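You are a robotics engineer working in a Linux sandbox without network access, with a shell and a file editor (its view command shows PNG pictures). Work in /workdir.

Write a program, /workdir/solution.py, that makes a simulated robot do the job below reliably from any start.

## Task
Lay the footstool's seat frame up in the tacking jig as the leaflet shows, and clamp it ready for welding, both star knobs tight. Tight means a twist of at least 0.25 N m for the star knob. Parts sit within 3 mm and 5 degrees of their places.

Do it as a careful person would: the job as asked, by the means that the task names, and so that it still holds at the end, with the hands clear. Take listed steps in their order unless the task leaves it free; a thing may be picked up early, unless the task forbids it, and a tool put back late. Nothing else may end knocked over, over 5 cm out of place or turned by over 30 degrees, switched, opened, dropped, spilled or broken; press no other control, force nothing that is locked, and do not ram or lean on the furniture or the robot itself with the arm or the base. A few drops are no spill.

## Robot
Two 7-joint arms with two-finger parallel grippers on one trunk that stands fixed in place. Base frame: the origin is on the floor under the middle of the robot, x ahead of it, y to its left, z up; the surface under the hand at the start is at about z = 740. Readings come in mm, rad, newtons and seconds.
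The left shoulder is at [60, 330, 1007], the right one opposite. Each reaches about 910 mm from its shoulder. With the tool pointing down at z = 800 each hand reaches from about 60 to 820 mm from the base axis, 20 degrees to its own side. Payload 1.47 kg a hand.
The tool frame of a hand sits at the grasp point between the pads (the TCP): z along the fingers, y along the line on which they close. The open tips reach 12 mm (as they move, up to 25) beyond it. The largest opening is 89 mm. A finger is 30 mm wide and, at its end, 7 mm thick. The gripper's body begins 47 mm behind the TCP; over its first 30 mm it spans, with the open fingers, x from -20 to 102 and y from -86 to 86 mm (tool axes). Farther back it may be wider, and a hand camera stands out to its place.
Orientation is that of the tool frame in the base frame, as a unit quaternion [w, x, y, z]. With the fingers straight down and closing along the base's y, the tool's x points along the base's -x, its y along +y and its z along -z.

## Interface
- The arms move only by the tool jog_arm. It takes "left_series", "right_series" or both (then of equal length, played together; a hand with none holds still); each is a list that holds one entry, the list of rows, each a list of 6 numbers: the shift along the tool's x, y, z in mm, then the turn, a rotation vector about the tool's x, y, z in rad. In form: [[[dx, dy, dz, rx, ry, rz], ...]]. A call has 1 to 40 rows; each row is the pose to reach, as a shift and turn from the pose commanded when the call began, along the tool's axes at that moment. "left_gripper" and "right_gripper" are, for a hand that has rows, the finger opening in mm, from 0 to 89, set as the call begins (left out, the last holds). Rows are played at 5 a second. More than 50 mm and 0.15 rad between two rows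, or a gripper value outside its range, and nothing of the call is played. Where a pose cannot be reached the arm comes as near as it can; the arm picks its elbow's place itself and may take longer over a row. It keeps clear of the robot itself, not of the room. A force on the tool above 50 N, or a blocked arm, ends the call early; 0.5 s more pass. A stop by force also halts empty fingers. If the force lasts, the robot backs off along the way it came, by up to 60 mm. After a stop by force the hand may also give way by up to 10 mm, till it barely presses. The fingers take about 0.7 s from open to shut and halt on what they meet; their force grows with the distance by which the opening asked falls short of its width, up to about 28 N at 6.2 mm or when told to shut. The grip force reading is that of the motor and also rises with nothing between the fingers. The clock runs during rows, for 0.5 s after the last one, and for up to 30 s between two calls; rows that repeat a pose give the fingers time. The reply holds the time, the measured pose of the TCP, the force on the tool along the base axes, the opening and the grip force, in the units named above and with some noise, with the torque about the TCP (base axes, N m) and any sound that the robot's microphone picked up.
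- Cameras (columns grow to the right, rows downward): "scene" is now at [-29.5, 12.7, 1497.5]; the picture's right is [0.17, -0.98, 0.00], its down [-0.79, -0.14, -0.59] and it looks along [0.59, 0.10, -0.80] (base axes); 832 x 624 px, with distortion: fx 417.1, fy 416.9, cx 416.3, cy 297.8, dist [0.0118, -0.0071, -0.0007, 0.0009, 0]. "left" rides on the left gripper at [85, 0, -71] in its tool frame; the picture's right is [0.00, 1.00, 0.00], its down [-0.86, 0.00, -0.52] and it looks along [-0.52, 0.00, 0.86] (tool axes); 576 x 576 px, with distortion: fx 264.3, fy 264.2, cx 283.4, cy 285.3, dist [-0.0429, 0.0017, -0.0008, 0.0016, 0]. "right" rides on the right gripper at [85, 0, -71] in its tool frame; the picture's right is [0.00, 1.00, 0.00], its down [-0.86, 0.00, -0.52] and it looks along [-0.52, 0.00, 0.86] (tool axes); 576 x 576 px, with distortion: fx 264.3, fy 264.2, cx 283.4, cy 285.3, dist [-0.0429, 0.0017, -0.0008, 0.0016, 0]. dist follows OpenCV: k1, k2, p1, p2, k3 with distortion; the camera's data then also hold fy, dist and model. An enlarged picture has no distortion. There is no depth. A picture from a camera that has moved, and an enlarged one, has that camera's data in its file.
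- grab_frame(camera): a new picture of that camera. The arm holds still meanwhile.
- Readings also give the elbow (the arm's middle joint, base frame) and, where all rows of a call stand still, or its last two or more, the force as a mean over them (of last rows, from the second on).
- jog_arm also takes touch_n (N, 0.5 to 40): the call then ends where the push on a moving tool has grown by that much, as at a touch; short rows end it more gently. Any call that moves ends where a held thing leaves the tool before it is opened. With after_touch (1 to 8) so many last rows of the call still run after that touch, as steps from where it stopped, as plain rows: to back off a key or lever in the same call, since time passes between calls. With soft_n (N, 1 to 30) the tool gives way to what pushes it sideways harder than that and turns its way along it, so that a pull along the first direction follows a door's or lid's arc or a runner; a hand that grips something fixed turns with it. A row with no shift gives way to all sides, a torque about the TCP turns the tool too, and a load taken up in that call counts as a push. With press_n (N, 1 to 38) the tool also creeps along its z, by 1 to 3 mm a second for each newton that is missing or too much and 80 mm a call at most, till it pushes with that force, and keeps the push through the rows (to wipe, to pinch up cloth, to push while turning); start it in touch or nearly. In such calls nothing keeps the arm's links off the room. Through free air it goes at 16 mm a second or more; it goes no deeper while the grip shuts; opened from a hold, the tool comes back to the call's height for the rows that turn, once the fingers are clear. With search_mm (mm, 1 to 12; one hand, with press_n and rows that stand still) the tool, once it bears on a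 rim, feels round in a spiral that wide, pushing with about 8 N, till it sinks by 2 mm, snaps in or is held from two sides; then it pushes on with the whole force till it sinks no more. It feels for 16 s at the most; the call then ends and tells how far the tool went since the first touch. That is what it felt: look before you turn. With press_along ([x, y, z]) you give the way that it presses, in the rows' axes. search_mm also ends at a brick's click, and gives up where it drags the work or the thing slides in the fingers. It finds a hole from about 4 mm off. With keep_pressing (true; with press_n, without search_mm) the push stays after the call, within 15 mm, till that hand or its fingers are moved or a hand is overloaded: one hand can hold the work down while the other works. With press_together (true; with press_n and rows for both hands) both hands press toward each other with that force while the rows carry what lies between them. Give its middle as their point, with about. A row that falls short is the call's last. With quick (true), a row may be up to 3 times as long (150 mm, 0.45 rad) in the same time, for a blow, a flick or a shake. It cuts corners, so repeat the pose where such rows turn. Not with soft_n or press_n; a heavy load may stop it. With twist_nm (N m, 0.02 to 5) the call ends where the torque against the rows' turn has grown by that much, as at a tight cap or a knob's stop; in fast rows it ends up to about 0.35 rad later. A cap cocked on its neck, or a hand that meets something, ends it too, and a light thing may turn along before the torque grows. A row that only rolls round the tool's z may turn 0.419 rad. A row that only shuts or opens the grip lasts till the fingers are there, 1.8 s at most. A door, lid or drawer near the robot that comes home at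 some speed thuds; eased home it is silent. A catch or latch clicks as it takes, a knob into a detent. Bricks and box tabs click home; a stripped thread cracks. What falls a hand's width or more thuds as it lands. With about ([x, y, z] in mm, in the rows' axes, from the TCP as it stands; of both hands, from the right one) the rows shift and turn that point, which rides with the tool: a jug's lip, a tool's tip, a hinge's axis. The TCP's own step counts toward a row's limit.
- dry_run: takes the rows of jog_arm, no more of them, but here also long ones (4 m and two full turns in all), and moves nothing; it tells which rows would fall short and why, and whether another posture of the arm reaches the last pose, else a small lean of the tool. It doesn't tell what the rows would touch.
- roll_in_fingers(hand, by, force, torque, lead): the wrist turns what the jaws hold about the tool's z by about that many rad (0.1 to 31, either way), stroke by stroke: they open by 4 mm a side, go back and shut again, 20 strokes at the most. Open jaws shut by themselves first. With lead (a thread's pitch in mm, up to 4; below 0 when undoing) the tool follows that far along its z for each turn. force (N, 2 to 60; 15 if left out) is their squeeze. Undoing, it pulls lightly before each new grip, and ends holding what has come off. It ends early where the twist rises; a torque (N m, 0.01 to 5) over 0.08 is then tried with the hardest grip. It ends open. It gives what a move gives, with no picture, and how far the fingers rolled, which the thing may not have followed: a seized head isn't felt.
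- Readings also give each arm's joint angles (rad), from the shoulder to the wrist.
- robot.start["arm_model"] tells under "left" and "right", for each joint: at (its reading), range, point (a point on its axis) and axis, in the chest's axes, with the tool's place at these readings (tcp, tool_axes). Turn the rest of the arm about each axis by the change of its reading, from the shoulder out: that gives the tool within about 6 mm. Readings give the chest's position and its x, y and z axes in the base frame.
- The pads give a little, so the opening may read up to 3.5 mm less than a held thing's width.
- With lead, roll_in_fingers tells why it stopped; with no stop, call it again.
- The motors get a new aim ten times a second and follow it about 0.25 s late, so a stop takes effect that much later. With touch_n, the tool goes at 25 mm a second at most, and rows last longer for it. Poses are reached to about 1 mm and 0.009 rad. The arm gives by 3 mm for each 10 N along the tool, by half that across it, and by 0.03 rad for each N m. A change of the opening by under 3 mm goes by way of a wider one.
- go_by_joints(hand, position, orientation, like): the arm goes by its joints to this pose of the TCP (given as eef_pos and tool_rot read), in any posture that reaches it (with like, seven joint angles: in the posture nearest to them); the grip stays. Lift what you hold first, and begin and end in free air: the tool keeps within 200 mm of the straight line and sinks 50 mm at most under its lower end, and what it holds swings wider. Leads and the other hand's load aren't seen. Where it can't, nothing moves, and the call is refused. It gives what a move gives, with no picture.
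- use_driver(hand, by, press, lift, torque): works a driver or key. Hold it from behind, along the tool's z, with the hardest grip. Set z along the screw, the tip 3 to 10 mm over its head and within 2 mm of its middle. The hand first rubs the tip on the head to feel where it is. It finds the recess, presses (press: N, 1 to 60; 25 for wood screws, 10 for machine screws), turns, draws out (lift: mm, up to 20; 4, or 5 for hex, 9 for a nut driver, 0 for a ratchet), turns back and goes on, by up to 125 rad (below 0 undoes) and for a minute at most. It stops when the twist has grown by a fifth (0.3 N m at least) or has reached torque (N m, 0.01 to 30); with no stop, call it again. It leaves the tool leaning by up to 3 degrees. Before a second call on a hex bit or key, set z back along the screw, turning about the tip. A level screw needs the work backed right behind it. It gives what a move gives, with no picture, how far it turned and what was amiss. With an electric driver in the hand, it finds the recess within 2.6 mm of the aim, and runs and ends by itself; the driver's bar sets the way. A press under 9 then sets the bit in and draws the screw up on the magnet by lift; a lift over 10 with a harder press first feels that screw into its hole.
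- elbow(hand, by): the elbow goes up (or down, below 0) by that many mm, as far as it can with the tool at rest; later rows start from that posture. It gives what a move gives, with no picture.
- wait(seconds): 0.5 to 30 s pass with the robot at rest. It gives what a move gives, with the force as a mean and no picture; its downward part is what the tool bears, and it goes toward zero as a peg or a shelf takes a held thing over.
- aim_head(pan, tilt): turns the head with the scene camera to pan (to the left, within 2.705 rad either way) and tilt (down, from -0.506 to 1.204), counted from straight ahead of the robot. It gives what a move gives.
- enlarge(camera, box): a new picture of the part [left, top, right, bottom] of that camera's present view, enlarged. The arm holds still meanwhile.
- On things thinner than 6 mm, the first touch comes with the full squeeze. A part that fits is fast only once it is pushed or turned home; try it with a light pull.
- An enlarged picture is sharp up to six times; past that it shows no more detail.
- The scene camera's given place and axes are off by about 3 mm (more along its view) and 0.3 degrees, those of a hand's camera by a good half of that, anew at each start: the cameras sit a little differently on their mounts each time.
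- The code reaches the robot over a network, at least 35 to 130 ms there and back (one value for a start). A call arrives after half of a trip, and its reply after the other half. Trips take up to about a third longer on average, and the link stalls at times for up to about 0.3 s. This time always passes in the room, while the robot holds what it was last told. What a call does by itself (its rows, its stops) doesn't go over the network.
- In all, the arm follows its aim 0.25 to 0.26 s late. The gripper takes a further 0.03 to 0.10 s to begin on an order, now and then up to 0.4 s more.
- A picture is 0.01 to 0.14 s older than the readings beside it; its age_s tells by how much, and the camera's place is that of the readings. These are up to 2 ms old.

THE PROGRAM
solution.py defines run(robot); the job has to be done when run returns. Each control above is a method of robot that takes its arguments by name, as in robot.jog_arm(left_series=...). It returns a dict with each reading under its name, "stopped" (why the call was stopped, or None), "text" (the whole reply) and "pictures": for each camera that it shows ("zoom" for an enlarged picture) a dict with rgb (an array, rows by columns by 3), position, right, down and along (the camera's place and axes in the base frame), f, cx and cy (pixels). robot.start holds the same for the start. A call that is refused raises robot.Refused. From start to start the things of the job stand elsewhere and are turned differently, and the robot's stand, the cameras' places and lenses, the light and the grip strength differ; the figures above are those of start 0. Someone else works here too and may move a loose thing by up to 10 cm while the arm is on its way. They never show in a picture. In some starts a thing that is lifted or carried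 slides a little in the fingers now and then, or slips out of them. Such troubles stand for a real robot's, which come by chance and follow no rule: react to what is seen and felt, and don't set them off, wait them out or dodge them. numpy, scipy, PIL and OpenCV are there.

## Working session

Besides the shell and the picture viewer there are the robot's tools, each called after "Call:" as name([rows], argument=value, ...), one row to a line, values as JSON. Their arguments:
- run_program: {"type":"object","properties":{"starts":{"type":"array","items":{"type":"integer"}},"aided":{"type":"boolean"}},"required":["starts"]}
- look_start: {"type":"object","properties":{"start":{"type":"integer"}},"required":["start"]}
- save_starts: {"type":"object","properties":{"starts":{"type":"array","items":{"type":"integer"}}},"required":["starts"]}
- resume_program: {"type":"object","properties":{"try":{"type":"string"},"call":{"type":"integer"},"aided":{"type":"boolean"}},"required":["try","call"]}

Start 0 reads:
time_s: 0.0
left_eef_pos: [408.1, 344.3, 1051.4]
left_tool_rot: [0.0, 0.0, 1.0, 0.0]
left_contact_force: [0.3, 0.4, 0.1]
left_wrist_torque: [0.03, -0.03, 0.01]
left_gripper_width: 88.6
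left_finger_force: 0.0
left_joint angles: [-1.031, -0.658, 0.731, 2.204, 0.422, 1.47, 2.681]
left_elbow: [14.7, 185.1, 1260.2]
right_eef_pos: [462.1, -23.5, 1071.9]
right_tool_rot: [0.0, 0.0, 1.0, 0.0]
right_contact_force: [-0.5, 0.5, -0.4]
right_wrist_torque: [0.0, 0.0, -0.03]
right_gripper_width: 89.1
right_finger_force: 0.0
right_joint angles: [0.494, 0.094, 0.168, 1.63, -0.016, 1.419, -2.478]
right_elbow: [128.4, -282.3, 1293.8]
chest position: [0.2, -0.3, 1006.9]
chest axes: [[1.0, 0.0, 0.0], [0.0, 1.0, 0.0], [0.0, 0.0, 1.0]]
head pan, tilt: [0.175, 0.934]
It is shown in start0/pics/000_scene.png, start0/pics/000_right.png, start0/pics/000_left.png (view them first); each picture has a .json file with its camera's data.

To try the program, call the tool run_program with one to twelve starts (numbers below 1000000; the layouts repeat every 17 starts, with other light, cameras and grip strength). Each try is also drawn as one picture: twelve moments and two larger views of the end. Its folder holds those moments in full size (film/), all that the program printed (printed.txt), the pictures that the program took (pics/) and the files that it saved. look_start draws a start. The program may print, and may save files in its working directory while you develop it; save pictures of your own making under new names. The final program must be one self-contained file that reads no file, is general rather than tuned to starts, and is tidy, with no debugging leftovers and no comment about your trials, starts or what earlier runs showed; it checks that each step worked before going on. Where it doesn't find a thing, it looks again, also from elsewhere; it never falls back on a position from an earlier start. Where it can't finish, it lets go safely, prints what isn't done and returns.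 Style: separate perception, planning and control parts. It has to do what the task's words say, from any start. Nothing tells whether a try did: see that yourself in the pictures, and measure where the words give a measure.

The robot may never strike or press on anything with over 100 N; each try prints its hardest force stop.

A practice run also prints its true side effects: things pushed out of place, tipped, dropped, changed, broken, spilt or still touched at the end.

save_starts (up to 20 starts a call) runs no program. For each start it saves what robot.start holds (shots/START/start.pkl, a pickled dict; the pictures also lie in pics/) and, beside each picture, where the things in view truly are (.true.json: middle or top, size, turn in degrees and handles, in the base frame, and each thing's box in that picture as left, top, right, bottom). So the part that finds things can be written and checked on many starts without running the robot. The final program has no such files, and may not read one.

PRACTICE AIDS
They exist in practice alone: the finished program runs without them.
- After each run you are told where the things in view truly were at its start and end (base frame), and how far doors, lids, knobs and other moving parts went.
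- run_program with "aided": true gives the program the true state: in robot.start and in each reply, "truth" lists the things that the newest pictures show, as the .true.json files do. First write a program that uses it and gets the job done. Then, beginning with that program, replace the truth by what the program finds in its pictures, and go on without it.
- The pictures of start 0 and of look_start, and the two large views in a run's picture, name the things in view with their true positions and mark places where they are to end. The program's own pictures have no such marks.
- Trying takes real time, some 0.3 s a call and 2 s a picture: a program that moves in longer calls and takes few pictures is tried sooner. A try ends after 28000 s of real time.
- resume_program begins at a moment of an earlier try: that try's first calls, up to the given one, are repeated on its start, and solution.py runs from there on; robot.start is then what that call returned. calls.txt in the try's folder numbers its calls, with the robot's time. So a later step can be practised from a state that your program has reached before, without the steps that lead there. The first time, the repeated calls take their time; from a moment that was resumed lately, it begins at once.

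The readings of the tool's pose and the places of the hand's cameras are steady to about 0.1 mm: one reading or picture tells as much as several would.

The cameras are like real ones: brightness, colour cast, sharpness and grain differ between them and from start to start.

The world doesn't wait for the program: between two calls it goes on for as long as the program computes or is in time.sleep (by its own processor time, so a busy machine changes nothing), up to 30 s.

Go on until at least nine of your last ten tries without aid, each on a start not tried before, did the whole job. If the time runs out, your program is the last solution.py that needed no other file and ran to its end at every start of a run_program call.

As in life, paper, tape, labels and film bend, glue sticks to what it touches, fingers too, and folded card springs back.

```bash
cd /workdir; ls -laR . | head -50; cat start0/pics/*.json; nproc; free -g; python3 -c "import cv2, scipy, numpy; print(cv2.__version__, scipy.__version__, numpy.__version__)"; pip list 2>/dev/null
```

```text
.:
total 16
drwxr-xr-x  4 agent agent 4096 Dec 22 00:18 .
drwxr-xr-x 22 root  root  4096 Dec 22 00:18 ..
drwxr-xr-x  2 agent agent 4096 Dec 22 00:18 pics
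drwxr-xr-x  3 agent agent 4096 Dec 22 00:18 start0

./pics:
total 8
drwxr-xr-x 2 agent agent 4096 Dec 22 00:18 .
drwxr-xr-x 4 agent agent 4096 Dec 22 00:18 ..

./start0:
total 12
drwxr-xr-x 3 agent agent 4096 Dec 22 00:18 .
drwxr-xr-x 4 agent agent 4096 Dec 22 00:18 ..
drwxr-xr-x 2 agent agent 4096 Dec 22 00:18 pics

./start0/pics:
total 1432
drwxr-xr-x 2 agent agent   4096 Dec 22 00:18 .
drwxr-xr-x 3 agent agent   4096 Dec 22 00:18 ..
-rw-r--r-- 1 agent agent    272 Jan  1  1970 000_left.json
-rw-r--r-- 1 agent agent 413455 Jan  1  1970 000_left.png
-rw-r--r-- 1 agent agent    272 Jan  1  1970 000_right.json
-rw-r--r-- 1 agent agent 402396 Jan  1  1970 000_right.png
-rw-r--r-- 1 agent agent    272 Jan  1  1970 000_scene.json
-rw-r--r-- 1 agent agent 626252 Jan  1  1970 000_scene.png
{"position": [323.2, 343.5, 1121.6], "right": [-0.0019, 1.0, 0.0002], "down": [0.8558, 0.0016, 0.5173], "along": [0.5173, 0.0011, -0.8558], "f": 264.3, "cx": 283.4, "cy": 285.3, "fy": 264.2, "dist": [-0.0429, 0.0017, -0.0008, 0.0016, 0], "model": "radial", "age_s": 0.096}{"position": [377.4, -22.4, 1142.3], "right": [-0.0018, 1.0, 0.0003], "down": [0.8558, 0.0014, 0.5173], "along": [0.5173, 0.0012, -0.8558], "f": 264.3, "cx": 283.4, "cy": 285.3, "fy": 264.2, "dist": [-0.0429, 0.0017, -0.0008, 0.0016, 0], "model": "radial", "age_s": 0.092}{"position": [-29.5, 12.7, 1497.5], "right": [0.1729, -0.9849, 0.0], "down": [-0.7918, -0.139, -0.5947], "along": [0.5857, 0.1028, -0.804], "f": 417.1, "cx": 416.3, "cy": 297.8, "fy": 416.9, "dist": [0.0118, -0.0071, -0.0007, 0.0009, 0], "model": "radial", "age_s": 0.086}2
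               total        used        free      shared  buff/cache   available
Mem:               3           0           3           0           0           3
Swap:              0           0           0
4.12.0 1.16.1 2.3.5
```

View /workdir/start0/pics/000_scene.png

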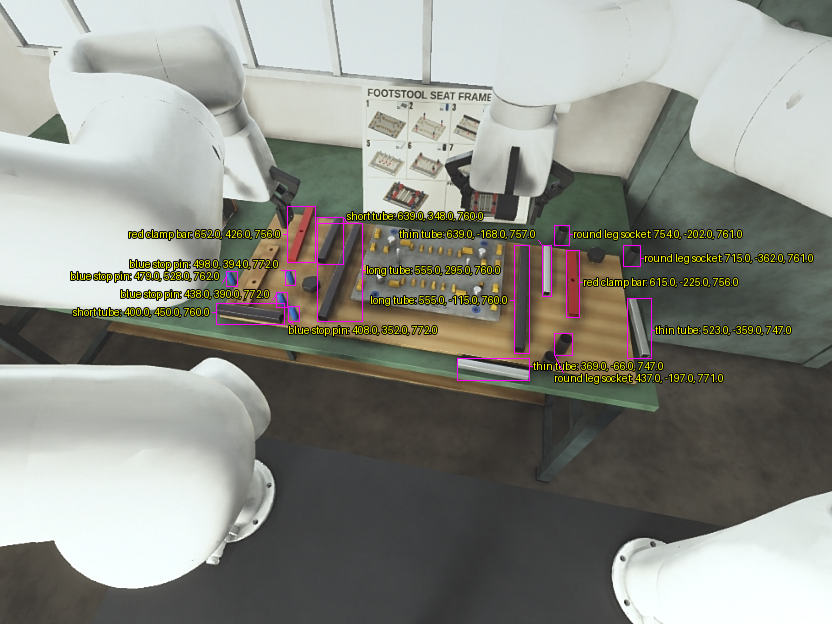

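View /workdir/start0/pics/000_right.png

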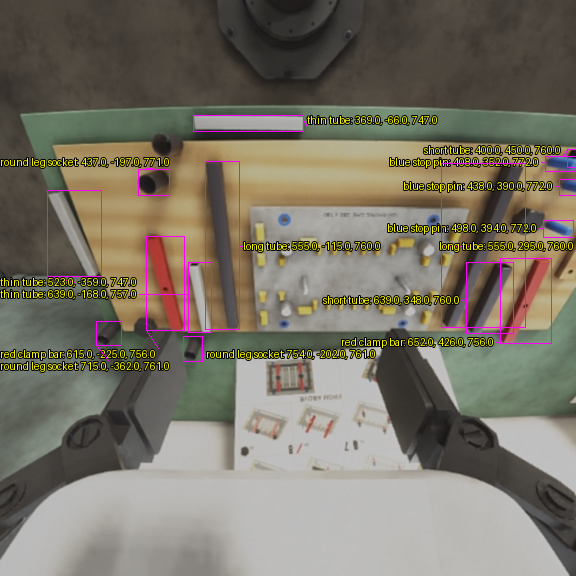

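View /workdir/start0/pics/000_left.png

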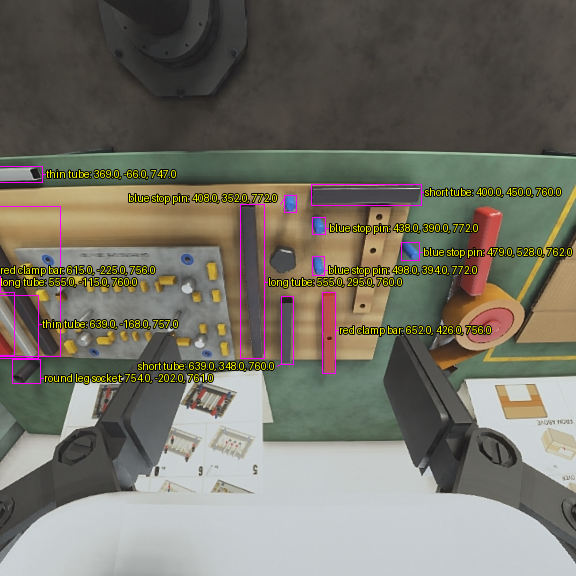

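Call:
save_starts(starts=[0,1,2,3,4,5,6,7,8,9,10,11,12,13,14,15,16])

```text
shots/0: start.pkl, pics/000_scene.true.json, pics/000_right.true.json, pics/000_left.true.json
shots/1: start.pkl, pics/000_scene.true.json, pics/000_right.true.json, pics/000_left.true.json
shots/2: start.pkl, pics/000_scene.true.json, pics/000_right.true.json, pics/000_left.true.json
shots/3: start.pkl, pics/000_scene.true.json, pics/000_right.true.json, pics/000_left.true.json
shots/4: start.pkl, pics/000_scene.true.json, pics/000_right.true.json, pics/000_left.true.json
shots/5: start.pkl, pics/000_scene.true.json, pics/000_right.true.json, pics/000_left.true.json
shots/6: start.pkl, pics/000_scene.true.json, pics/000_right.true.json, pics/000_left.true.json
shots/7: start.pkl, pics/000_scene.true.json, pics/000_right.true.json, pics/000_left.true.json
shots/8: start.pkl, pics/000_scene.true.json, pics/000_right.true.json, pics/000_left.true.json
shots/9: start.pkl, pics/000_scene.true.json, pics/000_right.true.json, pics/000_left.true.json
shots/10: start.pkl, pics/000_scene.true.json, pics/000_right.true.json, pics/000_left.true.json
shots/11: start.pkl, pics/000_scene.true.json, pics/000_right.true.json, pics/000_left.true.json
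shots/12: start.pkl, pics/000_scene.true.json, pics/000_right.true.json, pics/000_left.true.json
shots/13: start.pkl, pics/000_scene.true.json, pics/000_right.true.json, pics/000_left.true.json
shots/14: start.pkl, pics/000_scene.true.json, pics/000_right.true.json, pics/000_left.true.json
shots/15: start.pkl, pics/000_scene.true.json, pics/000_right.true.json, pics/000_left.true.json
shots/16: start.pkl, pics/000_scene.true.json, pics/000_right.true.json, pics/000_left.true.json
```

```bash
cd /workdir; ls -R shots/0; for c in scene right left; do echo == $c; cat shots/0/pics/000_$c.true.json; echo; done; python3 -c "
import pickle
d=pickle.load(open('shots/0/start.pkl','rb'))
for k,v in d.items():
    if k=='pictures':
        for c,p in v.items(): print(c,{kk:(vv.shape if kk=='rgb' else vv) for kk,vv in p.items()})
    else: print(k,repr(v))
"
```

```text
shots/0:
pics
start.pkl

shots/0/pics:
000_left.json
000_left.png
000_left.true.json
000_right.json
000_right.png
000_right.true.json
000_scene.json
000_scene.png
000_scene.true.json
== scene
{"time_s": 0.0, "things": [{"name": "blue stop pin", "centre": [438.0, 390.0, 772.0], "size": [14.0, 14.0, 44.0], "yaw": 119.0, "tilt": 0, "foot_top_z": [750.0, 794.0], "box": [276, 292, 287, 307]}, {"name": "blue stop pin", "centre": [408.0, 352.0, 772.0], "size": [14.0, 14.0, 44.0], "yaw": 75.0, "tilt": 0, "foot_top_z": [750.0, 794.0], "box": [288, 306, 299, 321]}, {"name": "blue stop pin", "centre": [498.0, 394.0, 772.0], "size": [14.0, 14.0, 44.0], "yaw": -63.0, "tilt": 0, "foot_top_z": [750.0, 794.0], "box": [285, 270, 295, 285]}, {"name": "blue stop pin", "centre": [479.0, 528.0, 762.0], "size": [14.0, 14.0, 44.0], "yaw": -130.0, "tilt": 0, "foot_top_z": [740.0, 784.0], "box": [226, 271, 237, 286]}, {"name": "long tube",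 "centre": [555.0, 295.0, 760.0], "size": [280.0, 20.0, 20.0], "yaw": 0.0, "tilt": 0, "foot_top_z": [750.0, 770.0], "box": [317, 223, 362, 321]}, {"name": "short tube", "centre": [400.0, 450.0, 760.0], "size": [139.0, 20.0, 20.0], "yaw": -89.0, "tilt": 0, "foot_top_z": [750.0, 770.0], "box": [216, 303, 284, 324]}, {"name": "red clamp bar", "centre": [652.0, 426.0, 756.0], "size": [184.0, 20.0, 12.0], "yaw": -175.0, "tilt": 0, "foot_top_z": [750.0, 762.0], "box": [287, 206, 315, 262]}, {"name": "long tube", "centre": [555.0, -115.0, 760.0], "size": [280.0, 20.0, 20.0], "yaw": 0.0, "tilt": 0, "foot_top_z": [750.0, 770.0], "box": [514, 245, 529, 353]}, {"name": "short tube", "centre": [639.0, 348.0, 760.0], "size": [139.0, 20.0, 20.0], "yaw": 0.0, "tilt": 0, "foot_top_z": [750.0, 770.0], "box": [317, 217, 343, 264]}, {"name": "red clamp bar", "centre": [615.0, -225.0, 756.0], "size": [184.0, 20.0, 12.0], "yaw": 0.0, "tilt": 0, "foot_top_z": [750.0, 762.0], "box": [566, 250, 579, 317]}, {"name": "thin tube", "centre": [523.0, -359.0, 747.0], "size": [139.0, 15.0, 15.0], "yaw": -176.0, "tilt": 0, "foot_top_z": [740.0, 755.0], "box": [627, 298, 651, 358]}, {"name": "thin tube", "centre": [639.0, -168.0, 757.0], "size": [139.0, 15.0, 15.0], "yaw": 0.0, "tilt": 0, "foot_top_z": [750.0, 765.0], "box": [542, 245, 551, 296]}, {"name": "thin tube", "centre": [369.0, -66.0, 747.0], "size": [139.0, 15.0, 15.0], "yaw": 89.0, "tilt": 90, "foot_top_z": [740.0, 755.0], "box": [457, 358, 529, 380]}, {"name": "round leg socket", "centre": [754.0, -202.0, 761.0], "size": [25.0, 25.0, 42.0], "yaw": 53.0, "tilt": 0, "foot_top_z": [740.0, 782.0], "box": [554, 225, 569, 245]}, {"name": "round leg socket", "centre": [437.0, -197.0, 771.0], "size": [25.0, 25.0, 42.0], "yaw": 99.0, "tilt": 0, "foot_top_z":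 [750.0, 792.0], "box": [554, 333, 572, 355]}, {"name": "round leg socket", "centre": [715.0, -362.0, 761.0], "size": [25.0, 25.0, 42.0], "yaw": 40.0, "tilt": 0, "foot_top_z": [740.0, 782.0], "box": [623, 245, 640, 266]}]}
== right
{"time_s": 0.0, "things": [{"name": "blue stop pin", "centre": [438.0, 390.0, 772.0], "size": [14.0, 14.0, 44.0], "yaw": 119.0, "tilt": 0, "foot_top_z": [750.0, 794.0], "box": [559, 179, 594, 195]}, {"name": "blue stop pin", "centre": [408.0, 352.0, 772.0], "size": [14.0, 14.0, 44.0], "yaw": 75.0, "tilt": 0, "foot_top_z": [750.0, 794.0], "box": [545, 156, 579, 171]}, {"name": "blue stop pin", "centre": [498.0, 394.0, 772.0], "size": [14.0, 14.0, 44.0], "yaw": -63.0, "tilt": 0, "foot_top_z": [750.0, 794.0], "box": [543, 220, 573, 237]}, {"name": "blue stop pin", "centre": [479.0, 528.0, 762.0], "size": [14.0, 14.0, 44.0], "yaw": -130.0, "tilt": 0, "foot_top_z": [740.0, 784.0]}, {"name": "long tube", "centre": [555.0, 295.0, 760.0], "size": [280.0, 20.0, 20.0], "yaw": 0.0, "tilt": 0, "foot_top_z": [750.0, 770.0], "box": [441, 163, 525, 327]}, {"name": "short tube", "centre": [400.0, 450.0, 760.0], "size": [139.0, 20.0, 20.0], "yaw": -89.0, "tilt": 0, "foot_top_z": [750.0, 770.0], "box": [567, 149, 596, 167]}, {"name": "red clamp bar", "centre": [652.0, 426.0, 756.0], "size": [184.0, 20.0, 12.0], "yaw": -175.0, "tilt": 0, "foot_top_z": [750.0, 762.0], "box": [500, 258, 551, 343]}, {"name": "long tube", "centre": [555.0, -115.0, 760.0], "size": [280.0, 20.0, 20.0], "yaw": 0.0, "tilt": 0, "foot_top_z": [750.0, 770.0], "box": [205, 161, 239, 329]}, {"name": "short tube", "centre": [639.0, 348.0, 760.0], "size": [139.0, 20.0, 20.0], "yaw": 0.0, "tilt": 0, "foot_top_z": [750.0, 770.0], "box": [466, 262, 513, 333]}, {"name": "red clamp bar", "centre":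 [615.0, -225.0, 756.0], "size": [184.0, 20.0, 12.0], "yaw": 0.0, "tilt": 0, "foot_top_z": [750.0, 762.0], "box": [146, 236, 184, 330]}, {"name": "thin tube", "centre": [523.0, -359.0, 747.0], "size": [139.0, 15.0, 15.0], "yaw": -176.0, "tilt": 0, "foot_top_z": [740.0, 755.0], "box": [47, 190, 101, 276]}, {"name": "thin tube", "centre": [639.0, -168.0, 757.0], "size": [139.0, 15.0, 15.0], "yaw": 0.0, "tilt": 0, "foot_top_z": [750.0, 765.0], "box": [188, 262, 211, 332]}, {"name": "thin tube", "centre": [369.0, -66.0, 747.0], "size": [139.0, 15.0, 15.0], "yaw": 89.0, "tilt": 90, "foot_top_z": [740.0, 755.0], "box": [193, 115, 303, 131]}, {"name": "round leg socket", "centre": [754.0, -202.0, 761.0], "size": [25.0, 25.0, 42.0], "yaw": 53.0, "tilt": 0, "foot_top_z": [740.0, 782.0], "box": [183, 336, 202, 361]}, {"name": "round leg socket", "centre": [437.0, -197.0, 771.0], "size": [25.0, 25.0, 42.0], "yaw": 99.0, "tilt": 0, "foot_top_z": [750.0, 792.0], "box": [138, 169, 169, 195]}, {"name": "round leg socket", "centre": [715.0, -362.0, 761.0], "size": [25.0, 25.0, 42.0], "yaw": 40.0, "tilt": 0, "foot_top_z": [740.0, 782.0], "box": [96, 321, 121, 345]}]}
== left
{"time_s": 0.0, "things": [{"name": "blue stop pin", "centre": [438.0, 390.0, 772.0], "size": [14.0, 14.0, 44.0], "yaw": 119.0, "tilt": 0, "foot_top_z": [750.0, 794.0], "box": [312, 217, 325, 234]}, {"name": "blue stop pin", "centre": [408.0, 352.0, 772.0], "size": [14.0, 14.0, 44.0], "yaw": 75.0, "tilt": 0, "foot_top_z": [750.0, 794.0], "box": [284, 195, 296, 212]}, {"name": "blue stop pin", "centre": [498.0, 394.0, 772.0], "size": [14.0, 14.0, 44.0], "yaw": -63.0, "tilt": 0, "foot_top_z": [750.0, 794.0], "box": [312, 256, 324, 275]}, {"name": "blue stop pin", "centre": [479.0, 528.0, 762.0], "size": [14.0, 14.0, 44.0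], "yaw": -130.0, "tilt": 0, "foot_top_z": [740.0, 784.0], "box": [401, 242, 419, 260]}, {"name": "long tube", "centre": [555.0, 295.0, 760.0], "size": [280.0, 20.0, 20.0], "yaw": 0.0, "tilt": 0, "foot_top_z": [750.0, 770.0], "box": [240, 204, 264, 358]}, {"name": "short tube", "centre": [400.0, 450.0, 760.0], "size": [139.0, 20.0, 20.0], "yaw": -89.0, "tilt": 0, "foot_top_z": [750.0, 770.0], "box": [311, 184, 421, 205]}, {"name": "red clamp bar", "centre": [652.0, 426.0, 756.0], "size": [184.0, 20.0, 12.0], "yaw": -175.0, "tilt": 0, "foot_top_z": [750.0, 762.0], "box": [322, 292, 335, 373]}, {"name": "long tube", "centre": [555.0, -115.0, 760.0], "size": [280.0, 20.0, 20.0], "yaw": 0.0, "tilt": 0, "foot_top_z": [750.0, 770.0], "box": [-27, 206, 60, 356]}, {"name": "short tube", "centre": [639.0, 348.0, 760.0], "size": [139.0, 20.0, 20.0], "yaw": 0.0, "tilt": 0, "foot_top_z": [750.0, 770.0], "box": [281, 296, 293, 364]}, {"name": "red clamp bar", "centre": [615.0, -225.0, 756.0], "size": [184.0, 20.0, 12.0], "yaw": 0.0, "tilt": 0, "foot_top_z": [750.0, 762.0], "box": [-28, 292, 14, 355]}, {"name": "thin tube", "centre": [523.0, -359.0, 747.0], "size": [139.0, 15.0, 15.0], "yaw": -176.0, "tilt": 0, "foot_top_z": [740.0, 755.0]}, {"name": "thin tube", "centre": [639.0, -168.0, 757.0], "size": [139.0, 15.0, 15.0], "yaw": 0.0, "tilt": 0, "foot_top_z": [750.0, 765.0], "box": [-13, 295, 38, 358]}, {"name": "thin tube", "centre": [369.0, -66.0, 747.0], "size": [139.0, 15.0, 15.0], "yaw": 89.0, "tilt": 90, "foot_top_z": [740.0, 755.0], "box": [-26, 166, 42, 182]}, {"name": "round leg socket", "centre": [754.0, -202.0, 761.0], "size": [25.0, 25.0, 42.0], "yaw": 53.0, "tilt": 0, "foot_top_z": [740.0, 782.0], "box": [12, 359, 40, 383]}, {"name": "round leg socket", "centre": [437.0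, -197.0, 771.0], "size": [25.0, 25.0, 42.0], "yaw": 99.0, "tilt": 0, "foot_top_z": [750.0, 792.0]}, {"name": "round leg socket", "centre": [715.0, -362.0, 761.0], "size": [25.0, 25.0, 42.0], "yaw": 40.0, "tilt": 0, "foot_top_z": [740.0, 782.0]}]}
stopped None
text 'time_s: 0.0\nleft_eef_pos: [408.1, 344.3, 1051.4]\nleft_tool_rot: [0.0, 0.0, 1.0, 0.0]\nleft_contact_force: [0.3, 0.4, 0.1]\nleft_wrist_torque: [0.03, -0.03, 0.01]\nleft_gripper_width: 88.6\nleft_finger_force: 0.0\nleft_joint angles: [-1.031, -0.658, 0.731, 2.204, 0.422, 1.47, 2.681]\nleft_elbow: [14.7, 185.1, 1260.2]\nright_eef_pos: [462.1, -23.5, 1071.9]\nright_tool_rot: [0.0, 0.0, 1.0, 0.0]\nright_contact_force: [-0.5, 0.5, -0.4]\nright_wrist_torque: [0.0, 0.0, -0.03]\nright_gripper_width: 89.1\nright_finger_force: 0.0\nright_joint angles: [0.494, 0.094, 0.168, 1.63, -0.016, 1.419, -2.478]\nright_elbow: [128.4, -282.3, 1293.8]\nchest position: [0.2, -0.3, 1006.9]\nchest axes: [[1.0, 0.0, 0.0], [0.0, 1.0, 0.0], [0.0, 0.0, 1.0]]\nhead pan, tilt: [0.175, 0.934]'
time_s 0.0
left_eef_pos [408.1, 344.3, 1051.4]
left_tool_rot [0.0, 0.0, 1.0, 0.0]
left_contact_force [0.3, 0.4, 0.1]
left_wrist_torque [0.03, -0.03, 0.01]
left_gripper_width 88.6
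left_finger_force 0.0
left_joint angles [-1.031, -0.658, 0.731, 2.204, 0.422, 1.47, 2.681]
left_elbow [14.7, 185.1, 1260.2]
right_eef_pos [462.1, -23.5, 1071.9]
right_tool_rot [0.0, 0.0, 1.0, 0.0]
right_contact_force [-0.5, 0.5, -0.4]
right_wrist_torque [0.0, 0.0, -0.03]
right_gripper_width 89.1
right_finger_force 0.0
right_joint angles [0.494, 0.094, 0.168, 1.63, -0.016, 1.419, -2.478]
right_elbow [128.4, -282.3, 1293.8]
chest position [0.2, -0.3, 1006.9]
chest axes [[1.0, 0.0, 0.0], [0.0, 1.0, 0.0], [0.0, 0.0, 1.0]]
head pan, tilt [0.175, 0.934]
scene {'position': array([ -29.5,   12.7, 1497.5]), 'right': array([ 0.1729, -0.9849,  0.    ]), 'down': array([-0.7918, -0.139 , -0.5947]), 'along': array([ 0.5857,  0.1028, -0.804 ]), 'f': 417.1, 'cx': 416.3, 'cy': 297.8, 'fy': 416.9, 'dist': array([ 0.0118, -0.0071, -0.0007,  0.0009,  0.    ]), 'model': 'radial', 'age_s': 0.086, 'rgb': (624, 832, 3)}
right {'position': array([ 377.4,  -22.4, 1142.3]), 'right': array([-1.8e-03,  1.0e+00,  3.0e-04]), 'down': array([0.8558, 0.0014, 0.5173]), 'along': array([ 0.5173,  0.0012, -0.8558]), 'f': 264.3, 'cx': 283.4, 'cy': 285.3, 'fy': 264.2, 'dist': array([-0.0429,  0.0017, -0.0008,  0.0016,  0.    ]), 'model': 'radial', 'age_s': 0.092, 'rgb': (576, 576, 3)}
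left {'position': array([ 323.2,  343.5, 1121.6]), 'right': array([-1.9e-03,  1.0e+00,  2.0e-04]), 'down': array([0.8558, 0.0016, 0.5173]), 'along': array([ 0.5173,  0.0011, -0.8558]), 'f': 264.3, 'cx': 283.4, 'cy': 285.3, 'fy': 264.2, 'dist': array([-0.0429,  0.0017, -0.0008,  0.0016,  0.    ]), 'model': 'radial', 'age_s': 0.096, 'rgb': (576, 576, 3)}
arm_model {'left': {'at': [-1.03166, -0.65764, 0.73129, 2.20435, 0.42307, 1.46869, 2.68152], 'range': [[-3.05433, 3.05433], [-2.02458, 2.05949], [-3.05433, 3.05433], [-0.05236, 3.15905], [-3.05433, 3.05433], [-1.65806, 3.10669], [-3.05433, 3.05433]], 'point': [[60.0, 330.0, 0.0], [60.0, 330.0, 0.0], [-31.9, 176.3, 231.9], [14.0, 184.8, 255.8], [339.9, 310.8, 291.2], [339.9, 310.8, 291.2], [408.0, 344.5, 194.2]], 'axis': [[0.0, 0.0, -1.0], [-0.8582, 0.5133, 0.0], [0.3138, 0.5246, -0.7914], [-0.3675, 0.8356, 0.4083], [-0.8914, -0.4417, 0.1018], [-0.444, 0.896, -0.0002], [-0.0001, 0.0001, 1.0]], 'slides': [False, False, False, False, False, False, False], 'tcp': [408.0, 344.5, 44.4], 'tool_axes': [[-1.0, 0.0, -0.0001], [0.0, 1.0, -0.0001], [0.0001, -0.0001, -1.0]]}, 'right': {'at': [0.4941, 0.0939, 0.16703, 1.63049, -0.01571, 1.41843, -2.47872], 'range': [[-3.05433, 3.05433], [-2.02458, 2.05949], [-3.05433, 3.05433], [-0.05236, 3.15905], [-3.05433, 3.05433], [-1.65806, 3.10669], [-3.05433, 3.05433]], 'point': [[60.0, -330.0, 0.0], [60.0, -330.0, 0.0], [84.2, -317.0, 291.7], [125.4, -284.8, 286.8], [402.3, -70.2, 311.5], [402.3, -70.2, 311.5], [462.2, -23.5, 214.5]], 'axis': [[0.0, 0.0, 1.0], [-0.4742, 0.8804, 0.0], [0.0826, 0.0445, 0.9956], [-0.6134, 0.7896, 0.0156], [0.7791, 0.6082, -0.1517], [-0.6153, 0.7883, 0.0001], [-0.0001, 0.0, -1.0]], 'slides': [False, False, False, False, False, False, False], 'tcp': [462.2, -23.5, 64.7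], 'tool_axes': [[-1.0, 0.0001, 0.0001], [0.0001, 1.0, 0.0], [-0.0001, 0.0, -1.0]]}}
```

```bash
cd /workdir; mkdir -p dev; python3 -c "
import pickle, numpy as np, cv2
ims=[]
for s in range(17):
    d=pickle.load(open(f'shots/{s}/start.pkl','rb'))
    ims.append(d['pictures']['scene']['rgb'])
    print(s,d['left_eef_pos'],d['right_eef_pos'],d['left_tool_rot'],d['right_tool_rot'],d['head pan, tilt'],d['chest position'],d['pictures']['scene']['position'])
for k in range(0,17,6):
    g=ims[k:k+6]
    while len(g)<6: g.append(np.zeros_like(ims[0]))
    m=np.vstack([np.hstack(g[0:2]),np.hstack(g[2:4]),np.hstack(g[4:6])])
    cv2.imwrite(f'dev/scenes{k}.png',m[...,::-1])
"
```

```text
0 [408.1, 344.3, 1051.4] [462.1, -23.5, 1071.9] [0.0, 0.0, 1.0, 0.0] [0.0, 0.0, 1.0, 0.0] [0.175, 0.934] [0.2, -0.3, 1006.9] [ -29.5   12.7 1497.5]
1 [425.8, 359.0, 1084.8] [389.0, -45.9, 1048.5] [0.0, 0.0, 1.0, 0.0] [0.0, 0.0, 1.0, 0.0] [0.134, 0.927] [0.0, 0.1, 1007.1] [ -28.7    9.9 1498. ]
2 [470.0, 288.7, 998.8] [444.2, -129.9, 1026.7] [0.0, 0.0, 1.0, 0.0] [0.0, 0.0, 1.0, 0.0] [0.042, 0.937] [0.0, 0.2, 1007.0] [ -28.6    3.  1497.3]
3 [410.7, 213.2, 1043.1] [490.3, -207.8, 995.8] [0.0, 0.0, 1.0, 0.0] [0.0, 0.0, 1.0, 0.0] [-0.124, 0.955] [0.1, -0.0, 1007.0] [ -30.1   -8.9 1495.9]
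4 [356.8, 161.4, 1087.5] [446.6, -121.5, 1007.6] [0.0, 0.0, 1.0, 0.0] [0.0, 0.0, 1.0, 0.0] [-0.038, 1.021] [-0.1, 0.2, 1007.0] [ -33.8   -2.7 1491.3]
5 [399.3, 233.8, 1046.4] [439.9, -144.2, 1053.2] [0.0, 0.0, 1.0, 0.0] [0.0, 0.0, 1.0, 0.0] [-0.031, 0.911] [0.1, -0.0, 1007.0] [ -27.2   -2.4 1499.2]
6 [434.6, 310.4, 994.9] [437.2, -151.1, 1041.4] [0.0, -0.001, 1.0, 0.0] [0.0, 0.0, 1.0, 0.0] [0.033, 0.956] [0.1, -0.3, 1007.0] [ -29.8    2.3 1495.9]
7 [266.2, 673.3, 1011.6] [383.6, -77.1, 1088.1] [0.0, 0.0, 1.0, 0.0] [0.0, 0.0, 1.0, 0.0] [0.106, 0.901] [0.1, 0.1, 1007.2] [ -27.    8. 1500.]
8 [358.4, 292.7, 1092.4] [500.9, 0.2, 1044.7] [0.0, 0.0, 1.0, 0.0] [0.0, 0.0, 1.0, 0.0] [0.023, 0.895] [-0.0, -0.1, 1007.0] [ -26.3    1.7 1500.4]
9 [443.5, 132.6, 1040.4] [412.5, -209.9, 1081.8] [0.0, 0.0, 1.0, 0.0] [0.0, 0.0, 1.0, 0.0] [-0.185, 0.873] [0.0, -0.0, 1006.9] [ -26.3  -14.2 1502.2]
10 [401.0, 231.3, 1074.3] [378.2, -101.3, 1096.3] [0.001, 0.0, 1.0, 0.0] [0.0, 0.0, 1.0, 0.0] [0.005, 0.857] [-0.1, -0.1, 1007.0] [-2.4200e+01  5.0000e-01  1.5034e+03]
11 [362.1, 288.2, 1085.1] [461.4, -34.3, 996.5] [0.0, 0.0, 1.0, 0.0] [0.0, 0.0, 1.0, 0.0] [-0.003, 0.895] [0.0, 0.1, 1007.0] [-2.6100e+01 -3.0000e-01  1.5005e+03]
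12 [368.2, 133.1, 1088.5] [432.0, -166.4, 1053.0] [0.0, 0.0, 1.0, 0.0] [0.001, 0.0, 1.0, 0.0] [-0.059, 0.878] [0.1, -0.0, 1007.1] [ -25.5   -4.6 1501.7]
13 [428.3, 175.2, 1024.7] [437.6, -151.0, 1061.2] [0.0, 0.0, 1.0, 0.0] [0.001, 0.0, 1.0, 0.0] [-0.024, 0.888] [0.1, 0.1, 1007.1] [ -25.9   -1.9 1500.9]
14 [408.0, 218.2, 1054.3] [432.6, -164.5, 1031.6] [0.0, -0.001, 1.0, 0.0] [0.0, 0.0, 1.0, 0.0] [0.033, 0.941] [0.1, -0.1, 1006.9] [ -28.8    2.4 1497. ]
15 [448.7, 425.7, 1103.7] [462.0, -26.1, 1075.2] [0.0, 0.0, 1.0, 0.0] [0.0, 0.0, 1.0, 0.0] [0.11, 0.983] [-0.0, -0.0, 1007.0] [ -31.7    7.8 1493.9]
16 [401.9, 341.1, 1057.5] [386.5, -62.4, 1058.3] [0.0, -0.001, 1.0, 0.0] [0.0, 0.0, 1.0, 0.0] [0.154, 0.956] [-0.1, 0.1, 1007.1] [ -30.6   11.1 1495.9]
```

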